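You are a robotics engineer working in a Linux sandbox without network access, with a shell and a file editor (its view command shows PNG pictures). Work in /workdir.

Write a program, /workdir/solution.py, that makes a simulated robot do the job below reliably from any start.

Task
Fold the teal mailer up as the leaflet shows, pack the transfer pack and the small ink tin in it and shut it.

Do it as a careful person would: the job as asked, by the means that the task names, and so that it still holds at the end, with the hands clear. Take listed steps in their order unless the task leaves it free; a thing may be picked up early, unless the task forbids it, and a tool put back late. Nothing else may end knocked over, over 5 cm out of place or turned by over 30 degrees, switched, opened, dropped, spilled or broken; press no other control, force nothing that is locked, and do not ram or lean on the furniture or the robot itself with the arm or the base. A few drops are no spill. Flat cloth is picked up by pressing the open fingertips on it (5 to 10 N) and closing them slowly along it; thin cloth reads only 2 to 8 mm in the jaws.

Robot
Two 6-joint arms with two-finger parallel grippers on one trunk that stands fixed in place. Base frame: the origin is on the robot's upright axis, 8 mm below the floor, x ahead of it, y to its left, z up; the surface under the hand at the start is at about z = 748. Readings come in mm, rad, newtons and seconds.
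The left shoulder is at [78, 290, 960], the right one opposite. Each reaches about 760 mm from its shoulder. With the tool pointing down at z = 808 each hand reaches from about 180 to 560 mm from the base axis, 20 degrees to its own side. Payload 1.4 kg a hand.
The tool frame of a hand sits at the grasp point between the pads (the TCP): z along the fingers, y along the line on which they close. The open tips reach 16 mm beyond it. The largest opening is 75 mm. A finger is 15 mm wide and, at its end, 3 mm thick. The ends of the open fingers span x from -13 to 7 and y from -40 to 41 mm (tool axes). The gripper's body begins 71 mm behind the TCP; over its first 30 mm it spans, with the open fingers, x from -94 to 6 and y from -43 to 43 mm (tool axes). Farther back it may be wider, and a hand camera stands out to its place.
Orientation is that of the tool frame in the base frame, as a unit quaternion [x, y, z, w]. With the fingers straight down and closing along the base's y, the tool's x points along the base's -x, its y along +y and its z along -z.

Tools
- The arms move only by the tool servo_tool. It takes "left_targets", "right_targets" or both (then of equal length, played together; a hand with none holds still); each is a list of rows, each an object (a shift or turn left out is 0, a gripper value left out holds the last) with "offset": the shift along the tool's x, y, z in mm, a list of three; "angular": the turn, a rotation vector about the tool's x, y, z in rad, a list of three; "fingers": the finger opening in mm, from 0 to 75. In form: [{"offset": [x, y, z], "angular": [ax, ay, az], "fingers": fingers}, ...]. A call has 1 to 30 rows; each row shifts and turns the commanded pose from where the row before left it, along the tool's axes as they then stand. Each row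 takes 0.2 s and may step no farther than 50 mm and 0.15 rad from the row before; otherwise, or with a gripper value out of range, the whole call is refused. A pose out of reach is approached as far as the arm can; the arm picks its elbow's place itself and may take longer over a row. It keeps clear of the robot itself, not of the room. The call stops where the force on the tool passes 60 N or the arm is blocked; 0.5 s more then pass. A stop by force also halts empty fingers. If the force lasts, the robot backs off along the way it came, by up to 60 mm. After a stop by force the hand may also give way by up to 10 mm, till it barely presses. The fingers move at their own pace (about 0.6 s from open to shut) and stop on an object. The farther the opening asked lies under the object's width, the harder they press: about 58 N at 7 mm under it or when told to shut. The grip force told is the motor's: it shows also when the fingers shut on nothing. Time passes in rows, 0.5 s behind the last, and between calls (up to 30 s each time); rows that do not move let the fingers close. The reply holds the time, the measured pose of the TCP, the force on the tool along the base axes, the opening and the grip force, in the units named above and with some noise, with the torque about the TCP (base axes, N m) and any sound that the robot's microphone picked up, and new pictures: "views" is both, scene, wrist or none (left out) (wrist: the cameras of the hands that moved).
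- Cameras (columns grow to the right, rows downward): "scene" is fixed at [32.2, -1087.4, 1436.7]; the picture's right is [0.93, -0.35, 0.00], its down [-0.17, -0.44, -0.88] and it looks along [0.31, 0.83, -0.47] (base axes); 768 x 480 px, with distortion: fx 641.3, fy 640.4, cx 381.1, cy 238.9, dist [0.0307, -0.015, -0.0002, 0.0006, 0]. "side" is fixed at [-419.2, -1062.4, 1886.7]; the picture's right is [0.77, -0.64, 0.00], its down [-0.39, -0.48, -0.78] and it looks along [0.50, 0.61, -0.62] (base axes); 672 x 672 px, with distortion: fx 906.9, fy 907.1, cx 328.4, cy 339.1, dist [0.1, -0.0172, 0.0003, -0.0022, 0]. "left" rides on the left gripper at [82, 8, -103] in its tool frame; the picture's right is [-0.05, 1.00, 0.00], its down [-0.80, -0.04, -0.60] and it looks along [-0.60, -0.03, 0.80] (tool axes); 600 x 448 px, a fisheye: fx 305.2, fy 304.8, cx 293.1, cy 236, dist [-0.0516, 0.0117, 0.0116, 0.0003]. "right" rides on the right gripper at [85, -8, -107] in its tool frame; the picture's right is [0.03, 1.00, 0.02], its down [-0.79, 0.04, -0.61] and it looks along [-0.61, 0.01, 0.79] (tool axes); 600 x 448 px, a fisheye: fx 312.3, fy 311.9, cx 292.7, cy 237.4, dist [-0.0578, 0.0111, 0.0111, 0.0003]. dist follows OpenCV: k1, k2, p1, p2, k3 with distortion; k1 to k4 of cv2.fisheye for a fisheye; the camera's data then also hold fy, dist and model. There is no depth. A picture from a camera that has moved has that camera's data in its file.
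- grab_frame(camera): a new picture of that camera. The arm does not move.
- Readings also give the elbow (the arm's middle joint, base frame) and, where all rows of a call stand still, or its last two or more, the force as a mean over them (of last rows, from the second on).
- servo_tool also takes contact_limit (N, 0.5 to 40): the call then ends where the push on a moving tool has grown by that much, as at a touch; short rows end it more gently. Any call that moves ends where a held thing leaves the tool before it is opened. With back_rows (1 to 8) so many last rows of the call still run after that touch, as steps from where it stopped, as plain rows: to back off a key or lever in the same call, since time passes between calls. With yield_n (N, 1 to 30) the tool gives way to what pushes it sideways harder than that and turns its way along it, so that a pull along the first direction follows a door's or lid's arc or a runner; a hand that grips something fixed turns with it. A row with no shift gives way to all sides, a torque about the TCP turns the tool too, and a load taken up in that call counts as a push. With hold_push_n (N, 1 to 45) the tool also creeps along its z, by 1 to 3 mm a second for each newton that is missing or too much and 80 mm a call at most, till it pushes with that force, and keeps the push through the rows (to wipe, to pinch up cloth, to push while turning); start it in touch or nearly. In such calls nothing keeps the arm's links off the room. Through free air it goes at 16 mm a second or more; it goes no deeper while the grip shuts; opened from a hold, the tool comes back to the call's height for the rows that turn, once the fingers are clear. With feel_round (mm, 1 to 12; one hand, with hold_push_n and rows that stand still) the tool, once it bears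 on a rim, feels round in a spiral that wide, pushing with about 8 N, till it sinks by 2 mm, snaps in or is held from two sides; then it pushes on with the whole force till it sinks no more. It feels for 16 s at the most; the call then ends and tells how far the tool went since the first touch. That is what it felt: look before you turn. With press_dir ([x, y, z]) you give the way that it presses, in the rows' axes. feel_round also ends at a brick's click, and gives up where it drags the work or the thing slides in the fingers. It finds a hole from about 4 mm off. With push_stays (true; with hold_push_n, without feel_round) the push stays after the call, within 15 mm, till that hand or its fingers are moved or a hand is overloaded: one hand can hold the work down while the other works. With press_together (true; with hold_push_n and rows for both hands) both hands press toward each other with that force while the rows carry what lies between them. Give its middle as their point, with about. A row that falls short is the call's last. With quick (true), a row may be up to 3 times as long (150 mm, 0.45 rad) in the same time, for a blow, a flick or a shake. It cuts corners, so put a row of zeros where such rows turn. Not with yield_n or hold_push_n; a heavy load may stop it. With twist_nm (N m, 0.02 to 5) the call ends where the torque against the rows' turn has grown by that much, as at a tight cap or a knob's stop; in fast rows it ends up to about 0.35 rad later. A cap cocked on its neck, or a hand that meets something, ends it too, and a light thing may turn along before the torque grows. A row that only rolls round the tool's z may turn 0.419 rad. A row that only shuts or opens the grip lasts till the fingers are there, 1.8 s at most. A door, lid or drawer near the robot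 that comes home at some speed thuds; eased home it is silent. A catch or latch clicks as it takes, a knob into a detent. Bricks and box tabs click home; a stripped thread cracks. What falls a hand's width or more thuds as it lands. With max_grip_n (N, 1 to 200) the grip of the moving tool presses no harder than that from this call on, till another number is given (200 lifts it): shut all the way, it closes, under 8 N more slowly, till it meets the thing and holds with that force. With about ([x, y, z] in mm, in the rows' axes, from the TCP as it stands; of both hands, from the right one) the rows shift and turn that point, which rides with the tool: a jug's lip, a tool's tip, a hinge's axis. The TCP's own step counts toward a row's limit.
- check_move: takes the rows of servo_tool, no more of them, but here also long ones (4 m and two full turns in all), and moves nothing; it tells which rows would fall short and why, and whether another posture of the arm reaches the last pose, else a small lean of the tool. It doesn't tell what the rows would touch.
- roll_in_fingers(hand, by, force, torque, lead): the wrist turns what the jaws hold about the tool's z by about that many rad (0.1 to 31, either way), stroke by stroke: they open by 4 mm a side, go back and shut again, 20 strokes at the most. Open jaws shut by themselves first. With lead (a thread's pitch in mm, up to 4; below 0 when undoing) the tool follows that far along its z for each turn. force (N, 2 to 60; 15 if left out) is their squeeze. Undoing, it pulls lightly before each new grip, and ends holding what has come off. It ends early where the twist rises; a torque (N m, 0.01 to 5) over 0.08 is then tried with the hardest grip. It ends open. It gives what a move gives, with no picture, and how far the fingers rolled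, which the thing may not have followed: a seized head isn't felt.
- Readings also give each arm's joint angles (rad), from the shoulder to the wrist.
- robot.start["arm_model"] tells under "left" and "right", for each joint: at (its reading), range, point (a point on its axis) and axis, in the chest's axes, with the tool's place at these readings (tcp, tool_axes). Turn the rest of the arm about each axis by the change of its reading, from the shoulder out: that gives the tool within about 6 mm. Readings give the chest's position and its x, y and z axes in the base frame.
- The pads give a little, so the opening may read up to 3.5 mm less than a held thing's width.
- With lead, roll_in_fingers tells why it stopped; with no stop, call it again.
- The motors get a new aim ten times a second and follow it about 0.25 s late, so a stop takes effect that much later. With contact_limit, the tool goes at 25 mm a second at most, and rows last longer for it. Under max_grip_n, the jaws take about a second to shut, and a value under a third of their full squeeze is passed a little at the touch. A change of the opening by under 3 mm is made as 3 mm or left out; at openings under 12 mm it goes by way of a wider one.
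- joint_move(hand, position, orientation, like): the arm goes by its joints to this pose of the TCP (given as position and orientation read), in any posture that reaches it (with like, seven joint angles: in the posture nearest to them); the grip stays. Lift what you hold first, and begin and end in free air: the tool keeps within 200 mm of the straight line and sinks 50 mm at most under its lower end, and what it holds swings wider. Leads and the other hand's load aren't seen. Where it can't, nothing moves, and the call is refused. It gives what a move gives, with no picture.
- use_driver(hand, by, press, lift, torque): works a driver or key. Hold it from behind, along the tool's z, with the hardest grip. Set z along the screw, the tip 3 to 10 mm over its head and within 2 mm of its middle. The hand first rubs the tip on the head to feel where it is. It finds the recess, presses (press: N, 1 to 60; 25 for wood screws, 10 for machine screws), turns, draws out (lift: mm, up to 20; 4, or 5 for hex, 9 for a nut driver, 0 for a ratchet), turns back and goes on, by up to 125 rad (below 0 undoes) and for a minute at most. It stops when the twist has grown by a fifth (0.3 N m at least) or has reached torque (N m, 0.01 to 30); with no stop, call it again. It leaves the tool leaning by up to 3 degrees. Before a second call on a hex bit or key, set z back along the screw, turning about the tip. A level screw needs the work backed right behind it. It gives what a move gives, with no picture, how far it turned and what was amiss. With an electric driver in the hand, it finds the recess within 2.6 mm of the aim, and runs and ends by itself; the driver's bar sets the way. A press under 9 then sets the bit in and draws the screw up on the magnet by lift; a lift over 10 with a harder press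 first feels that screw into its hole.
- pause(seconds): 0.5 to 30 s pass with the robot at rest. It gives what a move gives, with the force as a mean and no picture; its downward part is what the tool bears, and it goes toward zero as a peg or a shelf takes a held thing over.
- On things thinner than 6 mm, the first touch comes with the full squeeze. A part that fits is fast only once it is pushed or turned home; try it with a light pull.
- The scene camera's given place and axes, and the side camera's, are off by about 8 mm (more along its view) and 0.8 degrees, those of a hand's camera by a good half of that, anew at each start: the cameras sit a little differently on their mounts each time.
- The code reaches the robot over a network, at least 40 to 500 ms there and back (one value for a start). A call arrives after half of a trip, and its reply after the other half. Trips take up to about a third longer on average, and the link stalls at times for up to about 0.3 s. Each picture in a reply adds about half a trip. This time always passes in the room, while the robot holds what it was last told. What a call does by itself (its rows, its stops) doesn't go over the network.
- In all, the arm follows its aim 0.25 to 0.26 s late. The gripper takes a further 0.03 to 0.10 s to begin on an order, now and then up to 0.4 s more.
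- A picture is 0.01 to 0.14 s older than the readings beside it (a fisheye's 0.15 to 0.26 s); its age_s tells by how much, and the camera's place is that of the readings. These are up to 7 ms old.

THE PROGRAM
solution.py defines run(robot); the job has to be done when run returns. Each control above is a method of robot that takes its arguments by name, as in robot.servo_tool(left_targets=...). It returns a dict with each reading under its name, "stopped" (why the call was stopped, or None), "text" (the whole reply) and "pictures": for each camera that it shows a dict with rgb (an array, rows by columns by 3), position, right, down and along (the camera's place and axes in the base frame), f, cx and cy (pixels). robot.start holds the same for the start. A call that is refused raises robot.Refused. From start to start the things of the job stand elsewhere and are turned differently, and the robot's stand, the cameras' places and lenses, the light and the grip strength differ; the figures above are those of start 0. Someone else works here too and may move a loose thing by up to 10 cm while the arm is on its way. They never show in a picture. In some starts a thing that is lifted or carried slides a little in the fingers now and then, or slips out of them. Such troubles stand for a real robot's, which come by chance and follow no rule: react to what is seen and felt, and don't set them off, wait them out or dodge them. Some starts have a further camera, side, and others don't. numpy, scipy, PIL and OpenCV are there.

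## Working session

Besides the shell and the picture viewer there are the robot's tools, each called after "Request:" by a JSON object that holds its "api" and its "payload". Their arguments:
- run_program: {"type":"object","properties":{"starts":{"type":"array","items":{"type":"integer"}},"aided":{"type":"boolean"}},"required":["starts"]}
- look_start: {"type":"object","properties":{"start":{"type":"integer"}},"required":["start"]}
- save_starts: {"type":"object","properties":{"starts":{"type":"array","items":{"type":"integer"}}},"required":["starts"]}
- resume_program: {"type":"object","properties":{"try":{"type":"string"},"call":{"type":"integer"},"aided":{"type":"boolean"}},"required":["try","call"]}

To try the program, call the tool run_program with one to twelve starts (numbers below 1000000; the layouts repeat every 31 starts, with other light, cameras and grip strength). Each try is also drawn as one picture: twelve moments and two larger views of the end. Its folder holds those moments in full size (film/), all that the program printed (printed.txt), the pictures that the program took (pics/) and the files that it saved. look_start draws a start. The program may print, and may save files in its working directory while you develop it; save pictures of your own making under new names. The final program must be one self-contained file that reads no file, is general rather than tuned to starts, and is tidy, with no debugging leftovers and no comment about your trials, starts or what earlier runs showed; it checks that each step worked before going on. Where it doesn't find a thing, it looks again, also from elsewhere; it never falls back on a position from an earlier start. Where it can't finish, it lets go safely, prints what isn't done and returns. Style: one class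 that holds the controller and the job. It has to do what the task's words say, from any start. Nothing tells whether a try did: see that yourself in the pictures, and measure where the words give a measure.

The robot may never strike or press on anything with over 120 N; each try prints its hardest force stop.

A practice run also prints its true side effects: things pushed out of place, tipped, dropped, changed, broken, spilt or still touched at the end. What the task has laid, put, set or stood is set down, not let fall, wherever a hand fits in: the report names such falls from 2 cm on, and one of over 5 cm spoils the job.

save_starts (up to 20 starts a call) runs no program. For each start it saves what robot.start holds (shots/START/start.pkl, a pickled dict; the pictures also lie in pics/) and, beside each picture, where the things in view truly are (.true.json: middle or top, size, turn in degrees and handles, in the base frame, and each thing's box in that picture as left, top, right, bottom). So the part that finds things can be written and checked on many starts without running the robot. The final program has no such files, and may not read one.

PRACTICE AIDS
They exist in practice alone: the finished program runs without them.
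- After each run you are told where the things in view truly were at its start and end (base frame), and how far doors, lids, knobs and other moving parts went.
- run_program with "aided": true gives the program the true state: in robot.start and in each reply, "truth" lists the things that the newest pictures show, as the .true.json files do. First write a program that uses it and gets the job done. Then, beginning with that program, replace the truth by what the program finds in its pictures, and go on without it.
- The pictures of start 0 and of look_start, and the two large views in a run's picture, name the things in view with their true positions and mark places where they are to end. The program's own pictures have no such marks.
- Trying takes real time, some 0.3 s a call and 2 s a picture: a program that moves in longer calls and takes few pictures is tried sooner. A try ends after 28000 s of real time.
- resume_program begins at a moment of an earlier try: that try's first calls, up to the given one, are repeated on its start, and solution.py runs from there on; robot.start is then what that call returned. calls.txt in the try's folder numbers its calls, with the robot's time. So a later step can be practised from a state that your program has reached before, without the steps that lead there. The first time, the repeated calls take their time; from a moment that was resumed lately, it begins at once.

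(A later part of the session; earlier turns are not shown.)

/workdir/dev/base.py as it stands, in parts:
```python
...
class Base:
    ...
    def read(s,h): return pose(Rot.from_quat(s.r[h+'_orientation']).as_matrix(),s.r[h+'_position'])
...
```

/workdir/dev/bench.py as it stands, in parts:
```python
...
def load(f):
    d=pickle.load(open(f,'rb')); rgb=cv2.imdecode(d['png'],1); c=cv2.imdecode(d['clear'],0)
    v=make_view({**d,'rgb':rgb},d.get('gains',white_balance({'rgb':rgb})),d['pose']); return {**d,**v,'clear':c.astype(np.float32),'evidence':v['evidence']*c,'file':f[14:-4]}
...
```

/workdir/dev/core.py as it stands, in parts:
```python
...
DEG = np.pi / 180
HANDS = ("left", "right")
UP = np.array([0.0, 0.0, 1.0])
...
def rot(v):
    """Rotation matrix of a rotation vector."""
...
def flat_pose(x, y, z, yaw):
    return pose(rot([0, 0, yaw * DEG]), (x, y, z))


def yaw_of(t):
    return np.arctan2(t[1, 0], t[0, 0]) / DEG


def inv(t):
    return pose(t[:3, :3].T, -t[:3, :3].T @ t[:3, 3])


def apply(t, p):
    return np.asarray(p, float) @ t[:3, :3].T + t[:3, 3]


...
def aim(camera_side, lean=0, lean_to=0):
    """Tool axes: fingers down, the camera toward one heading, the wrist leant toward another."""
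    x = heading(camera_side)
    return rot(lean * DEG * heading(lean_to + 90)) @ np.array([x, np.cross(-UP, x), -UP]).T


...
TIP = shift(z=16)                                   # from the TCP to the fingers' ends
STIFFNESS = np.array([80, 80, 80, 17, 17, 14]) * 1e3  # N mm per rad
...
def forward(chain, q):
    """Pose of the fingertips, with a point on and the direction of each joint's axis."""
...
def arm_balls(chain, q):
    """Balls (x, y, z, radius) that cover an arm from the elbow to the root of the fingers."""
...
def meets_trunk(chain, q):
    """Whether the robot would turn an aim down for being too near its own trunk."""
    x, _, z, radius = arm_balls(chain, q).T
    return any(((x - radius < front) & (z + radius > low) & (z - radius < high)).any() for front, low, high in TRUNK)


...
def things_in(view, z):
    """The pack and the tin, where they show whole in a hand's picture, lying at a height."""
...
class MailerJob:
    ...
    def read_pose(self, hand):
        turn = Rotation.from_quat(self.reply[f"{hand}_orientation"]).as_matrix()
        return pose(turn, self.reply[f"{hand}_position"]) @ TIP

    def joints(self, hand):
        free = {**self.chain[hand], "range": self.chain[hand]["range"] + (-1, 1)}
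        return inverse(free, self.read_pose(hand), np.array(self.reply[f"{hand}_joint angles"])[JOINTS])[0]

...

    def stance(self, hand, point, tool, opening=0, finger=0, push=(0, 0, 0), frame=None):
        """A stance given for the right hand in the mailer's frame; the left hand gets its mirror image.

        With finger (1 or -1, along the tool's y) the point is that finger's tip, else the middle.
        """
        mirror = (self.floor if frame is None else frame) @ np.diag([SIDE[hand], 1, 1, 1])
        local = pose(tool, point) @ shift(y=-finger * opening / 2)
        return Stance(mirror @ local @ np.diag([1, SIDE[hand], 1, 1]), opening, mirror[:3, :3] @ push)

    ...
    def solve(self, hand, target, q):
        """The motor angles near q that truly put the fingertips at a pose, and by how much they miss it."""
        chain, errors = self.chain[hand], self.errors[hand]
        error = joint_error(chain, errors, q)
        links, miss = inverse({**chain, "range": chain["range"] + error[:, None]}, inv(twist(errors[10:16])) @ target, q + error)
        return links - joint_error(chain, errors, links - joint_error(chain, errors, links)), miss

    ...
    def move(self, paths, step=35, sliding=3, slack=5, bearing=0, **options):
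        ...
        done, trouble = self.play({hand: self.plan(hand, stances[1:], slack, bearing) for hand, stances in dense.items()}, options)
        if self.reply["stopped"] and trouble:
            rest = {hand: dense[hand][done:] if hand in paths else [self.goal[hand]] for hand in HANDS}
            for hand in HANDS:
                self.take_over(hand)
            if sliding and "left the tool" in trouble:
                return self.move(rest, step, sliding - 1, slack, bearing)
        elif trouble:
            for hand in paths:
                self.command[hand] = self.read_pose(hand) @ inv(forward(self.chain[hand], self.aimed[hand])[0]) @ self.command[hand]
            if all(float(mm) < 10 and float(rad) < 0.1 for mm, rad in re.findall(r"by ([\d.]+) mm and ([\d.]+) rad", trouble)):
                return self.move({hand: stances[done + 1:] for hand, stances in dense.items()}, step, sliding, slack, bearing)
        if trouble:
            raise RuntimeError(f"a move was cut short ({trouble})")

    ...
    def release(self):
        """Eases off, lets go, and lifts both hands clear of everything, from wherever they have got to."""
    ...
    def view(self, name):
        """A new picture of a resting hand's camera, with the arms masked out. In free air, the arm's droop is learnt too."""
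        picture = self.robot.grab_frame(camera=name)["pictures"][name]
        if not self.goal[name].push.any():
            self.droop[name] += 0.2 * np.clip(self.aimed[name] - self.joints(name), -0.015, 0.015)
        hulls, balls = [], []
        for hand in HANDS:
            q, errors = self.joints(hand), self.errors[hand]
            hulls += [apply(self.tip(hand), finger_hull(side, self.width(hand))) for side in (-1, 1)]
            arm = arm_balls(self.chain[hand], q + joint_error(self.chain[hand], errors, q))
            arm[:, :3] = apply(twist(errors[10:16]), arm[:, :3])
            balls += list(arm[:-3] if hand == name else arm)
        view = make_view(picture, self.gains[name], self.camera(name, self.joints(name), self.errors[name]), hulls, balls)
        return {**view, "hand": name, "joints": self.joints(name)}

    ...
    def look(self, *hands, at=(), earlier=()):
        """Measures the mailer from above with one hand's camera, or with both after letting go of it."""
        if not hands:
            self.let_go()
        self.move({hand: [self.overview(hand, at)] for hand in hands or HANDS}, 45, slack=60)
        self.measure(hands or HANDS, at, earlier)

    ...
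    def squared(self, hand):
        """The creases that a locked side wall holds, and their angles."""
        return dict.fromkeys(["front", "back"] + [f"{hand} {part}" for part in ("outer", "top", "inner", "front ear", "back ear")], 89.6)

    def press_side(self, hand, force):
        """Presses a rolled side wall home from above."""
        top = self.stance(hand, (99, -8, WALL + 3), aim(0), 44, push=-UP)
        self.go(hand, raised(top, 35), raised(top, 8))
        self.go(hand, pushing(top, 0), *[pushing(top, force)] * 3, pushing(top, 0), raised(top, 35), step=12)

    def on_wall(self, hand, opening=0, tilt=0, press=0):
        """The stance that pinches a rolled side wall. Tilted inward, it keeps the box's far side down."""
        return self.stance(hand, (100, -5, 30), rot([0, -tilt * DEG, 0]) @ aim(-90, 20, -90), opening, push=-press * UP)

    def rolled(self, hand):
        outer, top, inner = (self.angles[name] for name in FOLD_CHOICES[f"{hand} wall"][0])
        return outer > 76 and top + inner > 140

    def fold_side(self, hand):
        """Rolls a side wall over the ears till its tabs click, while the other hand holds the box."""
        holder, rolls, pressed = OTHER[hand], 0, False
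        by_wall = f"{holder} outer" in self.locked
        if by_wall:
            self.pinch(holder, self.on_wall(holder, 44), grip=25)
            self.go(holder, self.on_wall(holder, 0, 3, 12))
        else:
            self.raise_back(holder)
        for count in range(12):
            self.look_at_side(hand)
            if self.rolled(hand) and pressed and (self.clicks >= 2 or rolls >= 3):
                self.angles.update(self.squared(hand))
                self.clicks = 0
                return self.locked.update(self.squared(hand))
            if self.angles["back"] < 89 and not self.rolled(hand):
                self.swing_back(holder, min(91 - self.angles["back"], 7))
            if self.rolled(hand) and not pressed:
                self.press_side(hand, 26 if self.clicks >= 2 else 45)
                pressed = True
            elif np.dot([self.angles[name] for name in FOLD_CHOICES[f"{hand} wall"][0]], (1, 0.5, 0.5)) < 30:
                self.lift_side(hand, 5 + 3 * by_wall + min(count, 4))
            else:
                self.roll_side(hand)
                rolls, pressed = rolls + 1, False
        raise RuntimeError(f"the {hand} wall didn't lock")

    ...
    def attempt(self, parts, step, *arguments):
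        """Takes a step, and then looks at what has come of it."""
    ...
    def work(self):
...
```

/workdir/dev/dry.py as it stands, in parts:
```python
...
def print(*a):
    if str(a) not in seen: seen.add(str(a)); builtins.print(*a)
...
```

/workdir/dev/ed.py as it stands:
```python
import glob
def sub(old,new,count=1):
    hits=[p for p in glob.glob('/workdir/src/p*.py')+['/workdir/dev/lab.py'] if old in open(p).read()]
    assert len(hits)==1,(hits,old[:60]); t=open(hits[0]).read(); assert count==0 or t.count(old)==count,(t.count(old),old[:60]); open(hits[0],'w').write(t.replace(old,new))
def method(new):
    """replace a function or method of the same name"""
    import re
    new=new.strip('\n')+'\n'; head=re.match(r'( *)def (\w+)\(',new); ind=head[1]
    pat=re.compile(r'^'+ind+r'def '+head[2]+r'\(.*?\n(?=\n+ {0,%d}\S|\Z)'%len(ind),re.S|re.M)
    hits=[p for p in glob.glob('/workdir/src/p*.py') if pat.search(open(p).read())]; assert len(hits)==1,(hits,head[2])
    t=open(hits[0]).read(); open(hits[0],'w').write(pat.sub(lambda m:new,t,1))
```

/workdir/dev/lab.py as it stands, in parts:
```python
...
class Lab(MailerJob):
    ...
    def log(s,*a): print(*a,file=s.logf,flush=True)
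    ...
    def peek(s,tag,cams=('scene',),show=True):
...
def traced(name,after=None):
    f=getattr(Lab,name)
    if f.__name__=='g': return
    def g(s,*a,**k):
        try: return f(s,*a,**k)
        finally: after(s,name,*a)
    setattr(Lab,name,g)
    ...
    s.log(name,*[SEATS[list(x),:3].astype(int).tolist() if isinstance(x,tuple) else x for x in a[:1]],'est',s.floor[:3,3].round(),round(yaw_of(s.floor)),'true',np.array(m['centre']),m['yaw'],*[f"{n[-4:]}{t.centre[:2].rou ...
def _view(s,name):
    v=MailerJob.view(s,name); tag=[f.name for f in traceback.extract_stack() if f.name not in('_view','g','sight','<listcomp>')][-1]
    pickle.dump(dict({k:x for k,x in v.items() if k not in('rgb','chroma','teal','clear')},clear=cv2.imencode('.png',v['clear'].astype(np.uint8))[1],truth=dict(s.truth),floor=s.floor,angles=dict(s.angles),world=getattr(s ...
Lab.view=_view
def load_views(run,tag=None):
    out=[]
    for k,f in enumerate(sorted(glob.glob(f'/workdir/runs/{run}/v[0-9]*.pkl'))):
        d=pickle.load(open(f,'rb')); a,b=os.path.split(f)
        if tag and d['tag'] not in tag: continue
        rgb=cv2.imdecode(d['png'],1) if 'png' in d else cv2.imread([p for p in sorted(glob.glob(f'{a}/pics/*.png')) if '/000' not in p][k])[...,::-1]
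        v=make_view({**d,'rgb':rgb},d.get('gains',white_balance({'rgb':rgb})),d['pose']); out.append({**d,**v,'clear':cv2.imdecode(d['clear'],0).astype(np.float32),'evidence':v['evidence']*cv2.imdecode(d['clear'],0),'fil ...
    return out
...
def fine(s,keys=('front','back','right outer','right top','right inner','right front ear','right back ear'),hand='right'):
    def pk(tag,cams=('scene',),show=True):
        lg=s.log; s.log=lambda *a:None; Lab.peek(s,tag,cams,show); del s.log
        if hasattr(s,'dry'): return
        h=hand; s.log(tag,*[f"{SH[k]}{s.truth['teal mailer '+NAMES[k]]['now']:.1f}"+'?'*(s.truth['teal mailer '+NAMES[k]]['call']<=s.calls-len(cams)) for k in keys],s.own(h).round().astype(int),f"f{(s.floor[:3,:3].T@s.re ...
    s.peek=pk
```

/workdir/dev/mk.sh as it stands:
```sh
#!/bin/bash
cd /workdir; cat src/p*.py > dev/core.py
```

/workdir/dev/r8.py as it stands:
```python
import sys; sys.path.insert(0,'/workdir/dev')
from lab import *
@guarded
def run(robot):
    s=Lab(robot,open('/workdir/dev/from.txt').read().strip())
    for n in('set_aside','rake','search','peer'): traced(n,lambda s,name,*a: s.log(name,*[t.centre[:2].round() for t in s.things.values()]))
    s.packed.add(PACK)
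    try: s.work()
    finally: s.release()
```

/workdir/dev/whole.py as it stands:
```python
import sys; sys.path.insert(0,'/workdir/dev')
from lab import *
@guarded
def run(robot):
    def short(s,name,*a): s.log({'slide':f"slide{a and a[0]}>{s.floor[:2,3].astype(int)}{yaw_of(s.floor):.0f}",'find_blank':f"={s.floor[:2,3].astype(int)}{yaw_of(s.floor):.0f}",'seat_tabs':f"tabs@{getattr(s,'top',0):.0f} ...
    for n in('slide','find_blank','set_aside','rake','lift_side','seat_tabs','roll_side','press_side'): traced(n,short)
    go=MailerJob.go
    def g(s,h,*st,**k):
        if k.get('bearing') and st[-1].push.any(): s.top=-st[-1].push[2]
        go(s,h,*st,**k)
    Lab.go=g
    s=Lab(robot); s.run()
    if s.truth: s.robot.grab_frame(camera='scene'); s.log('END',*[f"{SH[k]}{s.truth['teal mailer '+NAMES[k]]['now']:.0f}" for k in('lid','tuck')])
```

```bash
cd /workdir; cat > solution.py <<'EOF'
import sys; sys.path.insert(0,'/workdir/dev')
from lab import *
@guarded
def run(robot):
  for st,h in(('139_start20/c494','left'),('139_start37/c425','left')):
    s=Lab(robot,st); o=[]
    def balls(h,top):
        q=s.solve(h,top.pose,s.aimed[h])[0]; t,p,ax=forward(s.chain[h],q); d=np.cross(ax,t[:3,3]-p)@top.push/STIFFNESS
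        return arm_balls(s.chain[h],q+d),meets_trunk(s.chain[h],q+d)
    for hl,tilt,press in((20,3,12),(20,0,0),(20,0,4),(30,3,12),(10,3,12)):
      B,mt=balls('right',s.stance('right',(100,-5,30),rot([0,-tilt*DEG,0])@aim(-90,hl,-90),0,push=-press*UP)); o.append(f'\n{hl,tilt,press,mt} {apply(inv(s.floor),B[7,:3]).round()}')
      for lean in(0,10,-8):
        A,_=balls(h,s.stance(h,(99,-8,66),aim(0,lean,-90),44)); D=np.linalg.norm(A[:,None,:3]-B[None,:,:3],axis=2)-A[:,None,3]-B[None,:,3]; o.append(f"{lean}:{D.min():.0f}{[int(i) for i in np.unravel_index(D.argmin(),D.shape)]}{apply(inv(s.floor),A[7,:3]).round()}")
    print(st,*o)
EOF
python3 dev/dry.py 2>&1 | tail -15
```

```text
8 139_start20/c494 
(20, 3, 12, False) [ 74.  15. 197.] 0:32[13, 7][-28.  34. 254.] 10:28[13, 7][-26.   0. 257.] -8:33[12, 7][-29.  60. 247.] 
(20, 0, 0, False) [ 80.  24. 236.] 0:26[7, 7][-28.  34. 254.] 10:27[7, 7][-26.   0. 257.] -8:32[7, 7][-29.  60. 247.] 
(20, 0, 4, False) [ 82.  21. 223.] 0:30[7, 7][-28.  34. 254.] 10:31[7, 7][-26.   0. 257.] -8:36[7, 7][-29.  60. 247.] 
(30, 3, 12, False) [ 76. -22. 197.] 0:32[12, 7][-28.  34. 254.] 10:33[12, 7][-26.   0. 257.] -8:34[12, 7][-29.  60. 247.] 
(10, 3, 12, False) [ 74.  52. 192.] 0:29[13, 7][-28.  34. 254.] 10:32[13, 7][-26.   0. 257.] -8:30[13, 7][-29.  60. 247.]
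139_start37/c425 
(20, 3, 12, False) [ 84.  17. 189.] 0:28[13, 7][-19.  30. 248.] 10:27[13, 7][-18.  -3. 251.] -8:31[13, 7][-19.  55. 242.] 
(20, 0, 0, False) [ 90.  25. 222.] 0:28[7, 7][-19.  30. 248.] 10:32[7, 7][-18.  -3. 251.] -8:31[7, 7][-19.  55. 242.] 
(20, 0, 4, False) [ 92.  22. 211.] 0:33[7, 7][-19.  30. 248.] 10:36[7, 7][-18.  -3. 251.] -8:36[7, 7][-19.  55. 242.] 
(30, 3, 12, False) [ 85. -19. 187.] 0:33[12, 7][-19.  30. 248.] 10:31[13, 7][-18.  -3. 251.] -8:31[12, 7][-19.  55. 242.] 
(10, 3, 12, False) [ 84.  53. 185.] 0:31[13, 7][-19.  30. 248.] 10:36[13, 7][-18.  -3. 251.] -8:29[13, 7][-19.  55. 242.]
dry done
```

```bash
cd /workdir; cat > /tmp/e.py <<'EOF'
import sys; sys.path.insert(0,'/workdir/dev')
from ed import *
sub('''            if self.rolled(hand) and pressed and (self.clicks >= 2 or rolls >= 3):
                self.angles.update(self.squared(hand))
''','''            if self.rolled(hand) and (self.clicks >= 2 or (pressed and rolls >= 3)):
                if by_wall:
                    self.look()    # this also takes the holding wrist out of the way
                self.press_side(hand, 28)
                self.angles.update(self.squared(hand))
''')
sub("self.press_side(hand, 26 if self.clicks >= 2 else 45)","self.press_side(hand, 45)")
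EOF
python3 /tmp/e.py; cd /tmp; ls /workdir/runs/139_start20/ | grep "^v5[5-9]" | tr '\n' ' '; cat > h.py <<'EOF'
import sys; sys.path.insert(0,'/workdir/dev')
from lab import *
for v in load_views('139_start20',('peer',)):
    z=v['floor'][2,3]-1.5; W=v['world'] if v['world'] is not None else np.eye(4)
    print(v['file'],v['tip'][:3,3].round(),round(yaw_of(v['tip'])),[(k[-3:],t.centre[:2].round(),round(t.yaw),round(t.length),round(t.width),'true',apply(W,v['truth'][k]['centre'])[:2].round(),v['truth'][k]['yaw'],v['truth'][k]['size']) for k,L in things_in(v,z).items() for t in L])
EOF
python3 h.py
```

```text
v550_left.pkl v555_left.pkl v556_right.pkl v560_left.pkl v563_left.pkl v574_left.pkl v575_right.pkl v578_left.pkl v579_right.pkl v583_left.pkl v586_left.pkl v597_left.pkl v598_right.pkl 139_start20 021_left [520. 258. 844.] 175 [('ack', array([585., 251.]), 83, 101, 57, 'true', array([614., 258.]), -97.0, [99.0, 53.0, 17.0])]
139_start20 026_left [528. 202. 867.] -97 [('ack', array([539., 256.]), 86, 102, 56, 'true', array([559., 262.]), -94.0, [99.0, 53.0, 17.0])]
139_start20 029_left [537. 240. 795.] -93 [('ack', array([536., 254.]), 86, 101, 55, 'true', array([559., 262.]), -94.0, [99.0, 53.0, 17.0])]
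139_start20 560_left [485. 362. 909.] -166 [('ack', array([499., 376.]), 10, 101, 56, 'true', array([500., 372.]), -170.0, [99.0, 53.0, 17.0])]
139_start20 563_left [501. 361. 842.] -170 [('ack', array([498., 372.]), 9, 100, 55, 'true', array([500., 372.]), -170.0, [99.0, 53.0, 17.0])]
139_start20 583_left [469. 370. 868.] -170 [('ack', array([499., 376.]), 9, 102, 56, 'true', array([500., 372.]), -170.0, [99.0, 53.0, 17.0])]
139_start20 586_left [479. 374. 797.] -171 [('ack', array([498., 375.]), 9, 101, 55, 'true', array([500., 372.]), -170.0, [99.0, 53.0, 17.0])]
139_start20 606_right [ 295. -470.  864.] 144 [('tin', array([ 313., -484.]), 11, 48, 46, 'true', array([ 309., -480.]), 35.0, [50.0, 50.0, 19.0])]
139_start20 609_right [ 299. -473.  806.] 144 [('tin', array([ 314., -486.]), 19, 47, 45, 'true', array([ 309., -480.]), 35.0, [50.0, 50.0, 19.0])]
```

```bash
cd /workdir; cat > /tmp/e.py <<'EOF'
import sys; sys.path.insert(0,'/workdir/dev')
from ed import *
sub('''    def stance(self, hand, point, tool,''','''    def catch_up(self, hand):
        """Allows for rows that the robot has cut short, which leave its commanded pose elsewhere than planned."""
        self.command[hand] = self.read_pose(hand) @ inv(forward(self.chain[hand], self.aimed[hand])[0]) @ self.command[hand]
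        self.aimed[hand] = self.joints(hand)

    def stance(self, hand, point, tool,''')
sub('''            for hand in paths:
                self.command[hand] = self.read_pose(hand) @ inv(forward(self.chain[hand], self.aimed[hand])[0]) @ self.command[hand]
''','''            for hand in paths:
                self.catch_up(hand)
''')
sub('''        if not self.goal[name].push.any():
            self.droop[name] += 0.2 * np.clip(self.aimed[name] - self.joints(name), -0.015, 0.015)
''','''        if np.linalg.norm((forward(self.chain[name], self.aimed[name])[0] - self.read_pose(name))[:3, 3]) > 13:
            self.catch_up(name)
        self.droop[name] += 0.2 * np.clip(self.aimed[name] - self.joints(name), -0.015, 0.015)
''')
sub('''"""A new picture of a resting hand's camera, with the arms masked out. In free air, the arm's droop is learnt too."""''','''"""A new picture from a hand that rests in free air, with the arms masked out. The arm's droop is learnt too."""''')
sub('''def _view(s,name):
''','''def _view(s,name):
    d=np.linalg.norm((forward(s.chain[name],s.aimed[name])[0]-s.read_pose(name))[:3,3])
    if d>8 or s.goal[name].push.any(): s.log(f'OFF{name[0]}{d:.0f}'+'push'*int(s.goal[name].push.any()))
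''')
EOF
python3 /tmp/e.py; cd /tmp; cat > h.py <<'EOF'
import sys; sys.path.insert(0,'/workdir/dev')
from lab import *
for r in sorted(glob.glob('/workdir/runs/13[2-9]*')):
    D=[]
    for f in sorted(glob.glob(r+'/c[0-9]*.pkl')):
        d=pickle.load(open(f,'rb')); c=int(f.split('/c')[-1][:-4])
        for h in HANDS:
            if glob.glob(f'{r}/v{c:03d}_{h}.pkl')+glob.glob(f'{r}/v{c-1:03d}_{h}.pkl'): D.append((round(np.linalg.norm((forward(d['chain'][h],d['aimed'][h])[0]@inv(TIP))[:3,3]-d['reply'][h+'_position'])),c,h[0]+'P'*int(d['goal'][h].push.any())))
    if D: print(r[-11:],np.median([x[0] for x in D]),sorted(D)[-4:])
EOF
python3 h.py
```

```text
132_start16 2.0 [(4, 411, 'l'), (4, 462, 'l'), (4, 496, 'r'), (6, 402, 'l')]
132_start17 2.0 [(4, 152, 'l'), (4, 467, 'l'), (4, 467, 'r'), (4, 471, 'l')]
132_start18 2.0 [(3, 279, 'r'), (3, 505, 'l'), (4, 150, 'l'), (4, 334, 'l')]
132_start22 2.0 [(3, 443, 'r'), (4, 485, 'l'), (4, 519, 'l'), (6, 519, 'r')]
135_start23 1.0 [(2, 608, 'r'), (3, 142, 'r'), (3, 225, 'r'), (3, 604, 'r')]
135_start24 2.0 [(4, 468, 'l'), (5, 105, 'l'), (5, 238, 'r'), (6, 210, 'l')]
135_start26 2.0 [(4, 534, 'r'), (4, 565, 'r'), (4, 635, 'r'), (4, 653, 'r')]
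135_start28 2.0 [(4, 398, 'l'), (4, 415, 'l'), (4, 446, 'l'), (6, 389, 'l')]
136_start26 2.0 [(3, 654, 'r'), (4, 580, 'l'), (4, 615, 'r'), (4, 619, 'r')]
137_start26 2.0 [(2, 528, 'l'), (3, 509, 'l'), (3, 539, 'l'), (4, 509, 'r')]
139_start12 2.0 [(4, 175, 'r'), (4, 461, 'r'), (5, 133, 'l'), (5, 441, 'r')]
139_start20 2.0 [(9, 575, 'l'), (10, 579, 'l'), (40, 556, 'l'), (43, 550, 'l')]
139_start37 2.0 [(3, 382, 'l'), (3, 439, 'r'), (4, 152, 'l'), (4, 195, 'r')]
139_start41 1.0 [(2, 552, 'r'), (3, 179, 'r'), (3, 184, 'l'), (3, 499, 'r')]
```

```bash
cd /workdir; sed -i 's/self.read_pose(name))\[:3, 3\]) > 13:/self.read_pose(name))[:3, 3]) > 18:/' src/p4_seeing.py; cp dev/r8.py solution.py; sed -i "s/    s.packed.add(PACK)/    traced('measure',lambda s,*a: s.log(s.floor[:2,3].round(),round(yaw_of(s.floor))))/" solution.py; echo 139_start12/c529 > dev/from.txt; python3 dev/dry.py 2>&1 | grep -v "card\|SHELF\|arms 2" | tail
```

```text
dry done
```

Request:
{"api": "resume_program", "payload": {"try": "139_start12", "call": 529, "aided": true}}

```text
start 12: the simulator could not run this start; take another
```

```bash
cd /workdir; ./S 1
```

```text
Traceback (most recent call last):
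  File "/workdir/./S", line 7, in <module>
    for l in open(d+'/log.txt'):
             ~~~~^^^^^^^^^^^^^^
FileNotFoundError: [Errno 2] No such file or directory: '/workdir/runs/140_start12/log.txt'
```

```bash
cd /workdir; cat > solution.py <<'EOF'
import sys; sys.path.insert(0,'/workdir/dev')
from lab import *
@guarded
def run(robot):
    s=Lab(robot,'139_start37/c500')
    traced('measure',lambda s,*a: s.log(s.floor[:2,3].round(),round(yaw_of(s.floor))))
    s.look()
    for t in((375,10,-84),(410,-10,-93)):
        s.target=flat_pose(t[0],t[1],s.floor[2,3],t[2]); s.attempt((),s.bring_back)
    s.target=flat_pose(400,0,s.floor[2,3],-90)
    try: s.work()
    finally: s.release()
EOF
python3 dev/dry.py 2>&1 | grep -v "card\|SHELF\|arms 2" | tail
```

```text
dry done
```

Request:
{"api": "resume_program", "payload": {"try": "139_start37", "call": 500, "aided": true}}

```text
start 37: the program ran to its end; ended at 946 s after 50 calls; force stops 0; side effects: none; picture: runs/141_start37/film.png
truly, at the start (base frame, mm): teal mailer middle [461.0, -16.0, 740.0], turned -38.0 degrees; transfer pack middle [304.0, 322.0, 748.0], turned 168.0 degrees; teal mailer inside top [464.0, -13.0, 741.0], turned -38.0 degrees; small ink tin middle [484.0, -335.0, 747.0], turned -18.0 degrees; teal mailer left inner wall middle [301.0, 110.0, 740.0], turned to 0.0 degrees (shut 90.0, open 0.0); teal mailer left wall top middle [328.0, 89.0, 740.0], turned to 0.0 degrees (shut 90.0, open 0.0); teal mailer left outer wall middle [355.0, 68.0, 740.0], turned to 0.0 degrees (shut 90.0, open 0.0); teal mailer left front ear middle [304.0, -9.0, 740.0], turned to -0.0 degrees (shut 90.0, open 0.0); teal mailer left back ear middle [418.0, 135.0, 740.0], turned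 to 0.0 degrees (shut 90.0, open 0.0); teal mailer front wall middle [404.0, -89.0, 740.0], turned to 0.0 degrees (shut 90.0, open 0.0); teal mailer left lid wing middle [486.0, 201.0, 740.0], turned to 0.0 degrees (shut 90.0, open 0.0); teal mailer back wall middle [519.0, 57.0, 740.0], turned to -0.0 degrees (shut 90.0, open 0.0); teal mailer lid middle [576.0, 129.0, 740.0], turned to -0.0 degrees (shut 90.0, open 0.0); teal mailer right front ear middle [504.0, -167.0, 740.0], turned to -0.0 degrees (shut 90.0, open 0.0)
truly, at the end (base frame, mm): teal mailer middle [407.0, -12.0, 740.0], turned -94.0 degrees; transfer pack middle [405.0, 15.0, 751.0], turned 86.0 degrees; teal mailer inside top [411.0, -12.0, 741.0], turned -94.0 degrees; small ink tin middle [406.0, -73.0, 750.0], turned 73.0 degrees; teal mailer right wall top middle [400.0, -112.0, 803.0], turned to 84.7 degrees (shut 90.0, open 0.0); teal mailer left wall top middle [415.0, 88.0, 803.0], turned to 88.8 degrees (shut 90.0, open 0.0); teal mailer right front ear middle [366.0, -109.0, 771.0], turned to 89.5 degrees (shut 90.0, open 0.0); teal mailer right outer wall middle [400.0, -115.0, 772.0], turned to 89.6 degrees (shut 90.0, open 0.0); teal mailer left front ear middle [380.0, 90.0, 771.0], turned to 89.5 degrees (shut 90.0, open 0.0); teal mailer right lid wing middle [401.0, -104.0, 777.0], turned to 89.1 degrees (shut 90.0, open 0.0); teal mailer right inner wall middle [400.0, -108.0, 773.0], turned to 94.6 degrees (shut 90.0, open 0.0); teal mailer left outer wall middle [415.0, 91.0, 772.0], turned to 89.6 degrees (shut 90.0, open 0.0); teal mailer left lid wing middle [414.0, 78.0, 777.0], turned to 93.5 degrees (shut 90.0, open 0.0); teal mailer left inner wall middle [415.0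, 84.0, 772.0], turned to 90.6 degrees (shut 90.0, open 0.0); teal mailer right back ear middle [433.0, -114.0, 770.0], turned to 89.6 degrees (shut 90.0, open 0.0); teal mailer left back ear middle [448.0, 85.0, 770.0], turned to 89.6 degrees (shut 90.0, open 0.0)
truly, parts that move: teal mailer left inner wall turns from 90 (shut) to 0 (open) degrees: 0 at the start, 0 to 108.9 on the way, 90.6 at the end; teal mailer left wall top turns from 90 (shut) to 0 (open) degrees: 0 at the start, 0 to 91.6 on the way, 88.8 at the end; teal mailer left outer wall turns from 90 (shut) to 0 (open) degrees: 0 at the start, 0 to 90.4 on the way, 89.6 at the end; teal mailer left front ear turns from 90 (shut) to 0 (open) degrees: -0 at the start, -73.5 to 161.6 on the way, 89.5 at the end; teal mailer left back ear turns from 90 (shut) to 0 (open) degrees: 0 at the start, 0 to 172 on the way, 89.6 at the end; teal mailer front wall turns from 90 (shut) to 0 (open) degrees: 0 at the start, 0 to 159.8 on the way, 89.2 at the end; teal mailer left lid wing turns from 90 (shut) to 0 (open) degrees: 0 at the start, 0 to 172 on the way, 93.5 at the end; teal mailer back wall turns from 90 (shut) to 0 (open) degrees: -0 at the start, -0 to 92 on the way, 91.2 at the end
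```

```bash
cd /workdir; ./S 1
```

```text
## 141_start37 run 505 B=90 F=89 lid=4 tuck=64 Lbe=90 Lfe=90 Lo=90 Lt=89 Li=90 Lw=94 Rbe=90 Rfe=90 Ro=90 Rt=85 Ri=94 Rw=88 [406 1] -91 >bring_back [383 20] -87 >bring_back [399 -7] -93 >shut L shut 534 [398 -5] -92 [399 -4] -93
```

```bash
cd /workdir; cat > solution.py <<'EOF'
import sys; sys.path.insert(0,'/workdir/dev')
from lab import *
@guarded
def run(robot):
    s=Lab(robot,'139_start37/c425')
    fine(s,('front','back','right outer','right top','right inner','left outer','left top','left inner'))
    traced('measure',lambda s,*a: s.peek('',('right','left'),False))
    s.look(); s.press_side('left',28); s.angles.update(s.squared('left')); s.locked.update(s.squared('left')); s.look()
    for f in(20,28,36,44):
        s.press_side('right',f); s.look()
    s.press_side('left',40); s.look()
EOF
python3 dev/dry.py 2>&1 | grep -v "card\|SHELF\|arms 2" | tail
```

```text
8 dry done
```

Request:
{"api": "resume_program", "payload": {"try": "139_start37", "call": 425, "aided": true}}

```text
start 37: the program ran to its end; ended at 809 s after 59 calls; force stops 0; side effects: none; picture: runs/142_start37/film.png
truly, at the start (base frame, mm): teal mailer middle [461.0, -16.0, 740.0], turned -38.0 degrees; transfer pack middle [304.0, 322.0, 748.0], turned 168.0 degrees; teal mailer inside top [464.0, -13.0, 741.0], turned -38.0 degrees; small ink tin middle [484.0, -335.0, 747.0], turned -18.0 degrees; teal mailer left inner wall middle [301.0, 110.0, 740.0], turned to 0.0 degrees (shut 90.0, open 0.0); teal mailer left wall top middle [328.0, 89.0, 740.0], turned to 0.0 degrees (shut 90.0, open 0.0); teal mailer left outer wall middle [355.0, 68.0, 740.0], turned to 0.0 degrees (shut 90.0, open 0.0);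 teal mailer left front ear middle [304.0, -9.0, 740.0], turned to -0.0 degrees (shut 90.0, open 0.0); teal mailer left back ear middle [418.0, 135.0, 740.0], turned to 0.0 degrees (shut 90.0, open 0.0); teal mailer front wall middle [404.0, -89.0, 740.0], turned to 0.0 degrees (shut 90.0, open 0.0); teal mailer left lid wing middle [486.0, 201.0, 740.0], turned to 0.0 degrees (shut 90.0, open 0.0); teal mailer back wall middle [519.0, 57.0, 740.0], turned to -0.0 degrees (shut 90.0, open 0.0); teal mailer lid middle [576.0, 129.0, 740.0], turned to -0.0 degrees (shut 90.0, open 0.0); teal mailer right front ear middle [504.0, -167.0, 740.0], turned to -0.0 degrees (shut 90.0, open 0.0)
truly, at the end (base frame, mm): teal mailer middle [417.0, -7.0, 740.0], turned -91.0 degrees; transfer pack middle [314.0, 343.0, 748.0], turned -170.0 degrees; teal mailer inside top [421.0, -7.0, 741.0], turned -91.0 degrees; small ink tin middle [484.0, -335.0, 747.0], turned -18.0 degrees; teal mailer left lid wing middle [504.0, 81.0, 864.0], turned to 93.8 degrees (shut 90.0, open 0.0); teal mailer left wall top middle [419.0, 93.0, 803.0], turned to 93.2 degrees (shut 90.0, open 0.0); teal mailer right lid wing middle [500.0, -102.0, 864.0], turned to 88.6 degrees (shut 90.0, open 0.0); teal mailer right wall top middle [415.0, -108.0, 803.0], turned to 89.9 degrees (shut 90.0, open 0.0); teal mailer left outer wall middle [419.0, 96.0, 772.0], turned to 89.6 degrees (shut 90.0, open 0.0); teal mailer left front ear middle [384.0, 93.0, 770.0], turned to 89.5 degrees (shut 90.0, open 0.0); teal mailer right outer wall middle [415.0, -111.0, 772.0], turned to 89.6 degrees (shut 90.0, open 0.0); teal mailer left inner wall middle [419.0, 89.0, 772.0], turned to 86.1 degrees (shut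 90.0, open 0.0); teal mailer right front ear middle [381.0, -107.0, 770.0], turned to 89.5 degrees (shut 90.0, open 0.0); teal mailer right inner wall middle [415.0, -104.0, 772.0], turned to 89.4 degrees (shut 90.0, open 0.0); teal mailer left back ear middle [453.0, 92.0, 770.0], turned to 89.5 degrees (shut 90.0, open 0.0); teal mailer right back ear middle [449.0, -108.0, 770.0], turned to 89.5 degrees (shut 90.0, open 0.0)
truly, parts that move: teal mailer left inner wall turns from 90 (shut) to 0 (open) degrees: 0 at the start, 0 to 108.9 on the way, 86.1 at the end; teal mailer left wall top turns from 90 (shut) to 0 (open) degrees: 0 at the start, 0 to 93.2 on the way, 93.2 at the end; teal mailer left outer wall turns from 90 (shut) to 0 (open) degrees: 0 at the start, 0 to 90.4 on the way, 89.6 at the end; teal mailer left front ear turns from 90 (shut) to 0 (open) degrees: -0 at the start, -73.5 to 161.6 on the way, 89.5 at the end; teal mailer left back ear turns from 90 (shut) to 0 (open) degrees: 0 at the start, 0 to 172 on the way, 89.5 at the end; teal mailer front wall turns from 90 (shut) to 0 (open) degrees: 0 at the start, 0 to 159.8 on the way, 89.4 at the end; teal mailer left lid wing turns from 90 (shut) to 0 (open) degrees: 0 at the start, 0 to 172 on the way, 93.8 at the end; teal mailer back wall turns from 90 (shut) to 0 (open) degrees: -0 at the start, -0 to 92 on the way, 89.6 at the end
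```

```bash
cd /workdir; ./L 1
```

```text
142_start37
run 431 B=90 F=88 lid=-42 Lbe=90 Lfe=90 Lo=90 Lt=83 Li=97 Lw=94 Rbe=90 Rfe=90 Ro=90 Rt=85 Ri=94 Rw=89 | box[0 1] ERR Lt-6 
 F88.3? B89.6? Ro89.6 Rt85.4 Ri93.9 Lo89.6 Lt82.7 Li96.6 [149 -22 175] f[0 0 0]
run 439 Lt=91 Li=89 | box[0 1] 
 F88.3? B89.6? Ro89.6 Rt85.4 Ri93.9 Lo89.6 Lt90.7 Li88.7 [151 -19 176] f[1 -3 -1]
run 447 | box[0 0] 
 F88.3? B89.6? Ro89.6 Rt86.9 Ri92.4 Lo89.6 Lt90.7 Li88.7 [150 -19 177] f[-2 2 1]
run 455 Rt=88 Ri=91 | box[1 1] 
 F88.3? B89.6? Ro89.6 Rt88.5 Ri90.9 Lo89.6 Lt90.7 Li88.7 [150 -19 175] f[-1 3 0]
run 464 | box[0 0] 
 F88.3? B89.6? Ro89.6 Rt89.5 Ri89.8 Lo89.6 Lt90.7 Li88.7 [148 -20 176] f[-1 3 2]
run 473 | box[1 0] 
 F88.3? B89.6? Ro89.6 Rt89.9 Ri89.4 Lo89.6 Lt90.7 Li88.7 [150 -20 175] f[-1 1 0]
run 482 Li=86 | box[1 2] 
 F88.3? B89.6? Ro89.6 Rt89.9 Ri89.4 Lo89.6 Lt93.2 Li86.1 [151 -19 175] f[-1 2 0]
```

```bash
cd /workdir; cat > /tmp/e.py <<'EOF'
import sys; sys.path.insert(0,'/workdir/dev')
from ed import *
sub('''                if by_wall:
                    self.look()    # this also takes the holding wrist out of the way
                self.press_side(hand, 28)
                self.angles.update(self.squared(hand))
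                self.clicks = 0
                return self.locked.update(self.squared(hand))
''','''                return self.lock_side(hand)
''')
sub('''    def on_wall(self, hand,''','''    def lock_side(self, hand):
        """Presses a side wall right home; the other one too once it is rolled, as holding the box by it lifts its tabs a little."""
        for side in HANDS if self.locked else [hand]:
            if self.locked:
                self.look()
            self.press_side(side, 28)
        self.angles.update(self.squared(hand))
        self.locked.update(self.squared(hand))
        self.clicks = 0

    def on_wall(self, hand,''')
sub('"""Presses a rolled side wall home from above."""','"""Presses on a rolled side wall from above."""')
EOF
python3 /tmp/e.py; sed -i "s/^    if s.truth: s.robot.grab_frame.*//" dev/whole.py; cp dev/whole.py solution.py; python3 dev/dry.py 0 1 2>&1 | grep -v "card\|SHELF\|arms 2" | tail
cat > T <<'EOF'
#!/usr/bin/env python3
"""only what is out of the ordinary in the last n runs"""
import sys,glob,re,os,collections
usual={'turn_ear left':2,'turn_ear right':2}
for d in sorted(glob.glob('/workdir/runs/*'))[-int(sys.argv[1]):]:
    if not os.path.exists(d+'/log.txt'): continue
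    L=[re.sub(r' +',' ',l.strip()) for l in open(d+'/log.txt')]; n=collections.Counter(); o=[]; call=0; cal=False; cur=''
    for l in L:
        if m:=re.match(r'\w+ (?:LOST )?(\d+)',l): call=m[1]
        if l.startswith('>> '):
            cur=l[3:]; n[cur]+=1; cal=True
            if n[cur]>usual.get(cur,1) or cur.startswith(('bring','set_')): o.append(f'@{call}>{cur}')
        elif not cal and not l.startswith('KEY'): o.append(l[:110])
        elif l.startswith(('TROUBLE','OFF')) or 'LOST' in l: o.append(l[:170])
        elif l.startswith('KEY') and 'heard' not in l and 'left the tool' not in l: o.append(re.sub(r'out of.*can ','',l)[4:90])
        elif l.startswith('KEY heard') and l[10:]!='click, click': o.append(l[4:])
        elif l in('lift_side','roll_side'):
            n[cur+l]+=1
            if n[cur+l]>1: o.append(f'@{call} {cur[10]}{l}')
        elif l.startswith('tabs@') and int(l[5:])>26: o.append(l)
        elif 'ERR' in l:
            e=[x for x in re.findall(r'(\w+)([+-]\d+)',l.split('ERR')[1]) if abs(int(x[1]))>12 and x[0][1:] not in('t','i')]
            if e: o.append(f'@{call}ERR'+' '.join(map(''.join,e)))
    o=[x for i,x in enumerate(o) if not i or x[:40]!=o[i-1][:40]]
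    print('##',d.split('/')[-1],' '.join(o).replace('left','L').replace('right','R')[:1300],open(d+'/err.txt').read() if os.path.exists(d+'/err.txt') else '')
EOF
chmod +x T; ./T 7
```

```text
The mailer is folded, packed and shut.
1 The mailer is folded, packed and shut.
dry done
## 139_start12 slide20>[400 0]-90 =[402 0]-91 @110>crease L wing @517ERRtuck+57 @529>bring_back @540>bring_back @551>bring_back @562>shut L 
## 139_start20 rake set_aside =[507 16]41 slide8>[460 -92]6 =[473 -90]8 slide16>[400 0]-90 =[545 -40]-26 slide18>[400 0]-90 =[541 -38]-27 slide16>[400 0]-90 =[526 -48]-38 slide18>[400 0]-90 =[400 -2]-86 L hand row 15 (row 15: the arm would meet the other arm; short by 12.0 mm and 0.035 TROUBLE 496 a move was cut short (L hand out of reach, approached as far as the arm can: row 15 (row 15: the arm would meet the other arm; short by 12.0 mm and ['fold_ R hand row 2 (row 2: the arm would meet the other arm; short by 6.0 mm and 0.017 r R hand row 1 (row 1: the arm would meet the other arm; short by 7.0 mm and 0.017 r L hand row 1 (row 1: the arm would meet the other arm; short by 5.0 mm and 0.017 ra @517>bring_back @527>fold_side L L hand row 5 (row 5: the arm would meet the other arm; short by 5.0 mm and 0.017 ra L hand row 1 (row 1: the arm would meet the other arm; short by 5.0 mm and 0.017 ra TROUBLE 565 a finger came down on the transfer pack ['put_in:1350', 'pick:1280'] @624>put_in transfer pack 
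## 139_start37 set_aside =[452 -5]-37 slide18>[400 0]-90 =[402 -2]-89 
## 139_start41 set_aside =[493 30]23 slide8>[438 26]-2 =[433 23]-3 slide18>[400 0]-90 =[395 -8]-88 @184>lift_front R @243>bring_back @541ERRtuck-13 
## 141_start37 run 505 B=90 F=89 lid=4 tuck=64 Lbe=90 Lfe=90 Lo=90 Lt=89 Li=90 Lw=94 Rbe=90 Rfe=90 Ro=90 Rt=85 Ri=94 Rw=88 |  [406. 1.] -91 @505>bring_back @517>bring_back 
## 142_start37 run 431 B=90 F=88 lid=-42 Lbe=90 Lfe=90 Lo=90 Lt=83 Li=97 Lw=94 Rbe=90 Rfe=90 Ro=90 Rt=85 Ri=94 Rw=89 | box[0  F88.3? B89.6? Ro89.6 Rt85.4 Ri93.9 Lo89.6 Lt82.7 Li96.6 [149 -22 175] f[0 0 0] w0 g41 run 439 Lt=91 Li=89 | box[0 1] yaw-0 F88.3? B89.6? Ro89.6 Rt85.4 Ri93.9 Lo89.6 Lt90.7 Li88.7 [151 -19 176] f[ 1 -3 -1] w0 g41 run 447 | box[0 0] yaw0 F88.3? B89.6? Ro89.6 Rt86.9 Ri92.4 Lo89.6 Lt90.7 Li88.7 [150 -19 177] f[-2 2 1] w0 g42 run 455 Rt=88 Ri=91 | box[1 1] yaw-0 F88.3? B89.6? Ro89.6 Rt88.5 Ri90.9 Lo89.6 Lt90.7 Li88.7 [150 -19 175] f[-1 3 0] w0 g42 run 464 | box[0 0] yaw-0 F88.3? B89.6? Ro89.6 Rt89.5 Ri89.8 Lo89.6 Lt90.7 Li88.7 [148 -20 176] f[-1 3 2] w0 g38 run 473 | box[1 0] yaw-0 F88.3? B89.6? Ro89.6 Rt89.9 Ri89.4 Lo89.6 Lt90.7 Li88.7 [150 -20 175] f[-1 1 0] w0 g41 run 482 Li=86 | box[1 2] yaw-0 F88.3? B89.6? Ro89.6 Rt89.9 Ri89.4 Lo89.6 Lt93.2 Li86.1 [151 -19 175] f[-1 2 0] w0 g42 
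```

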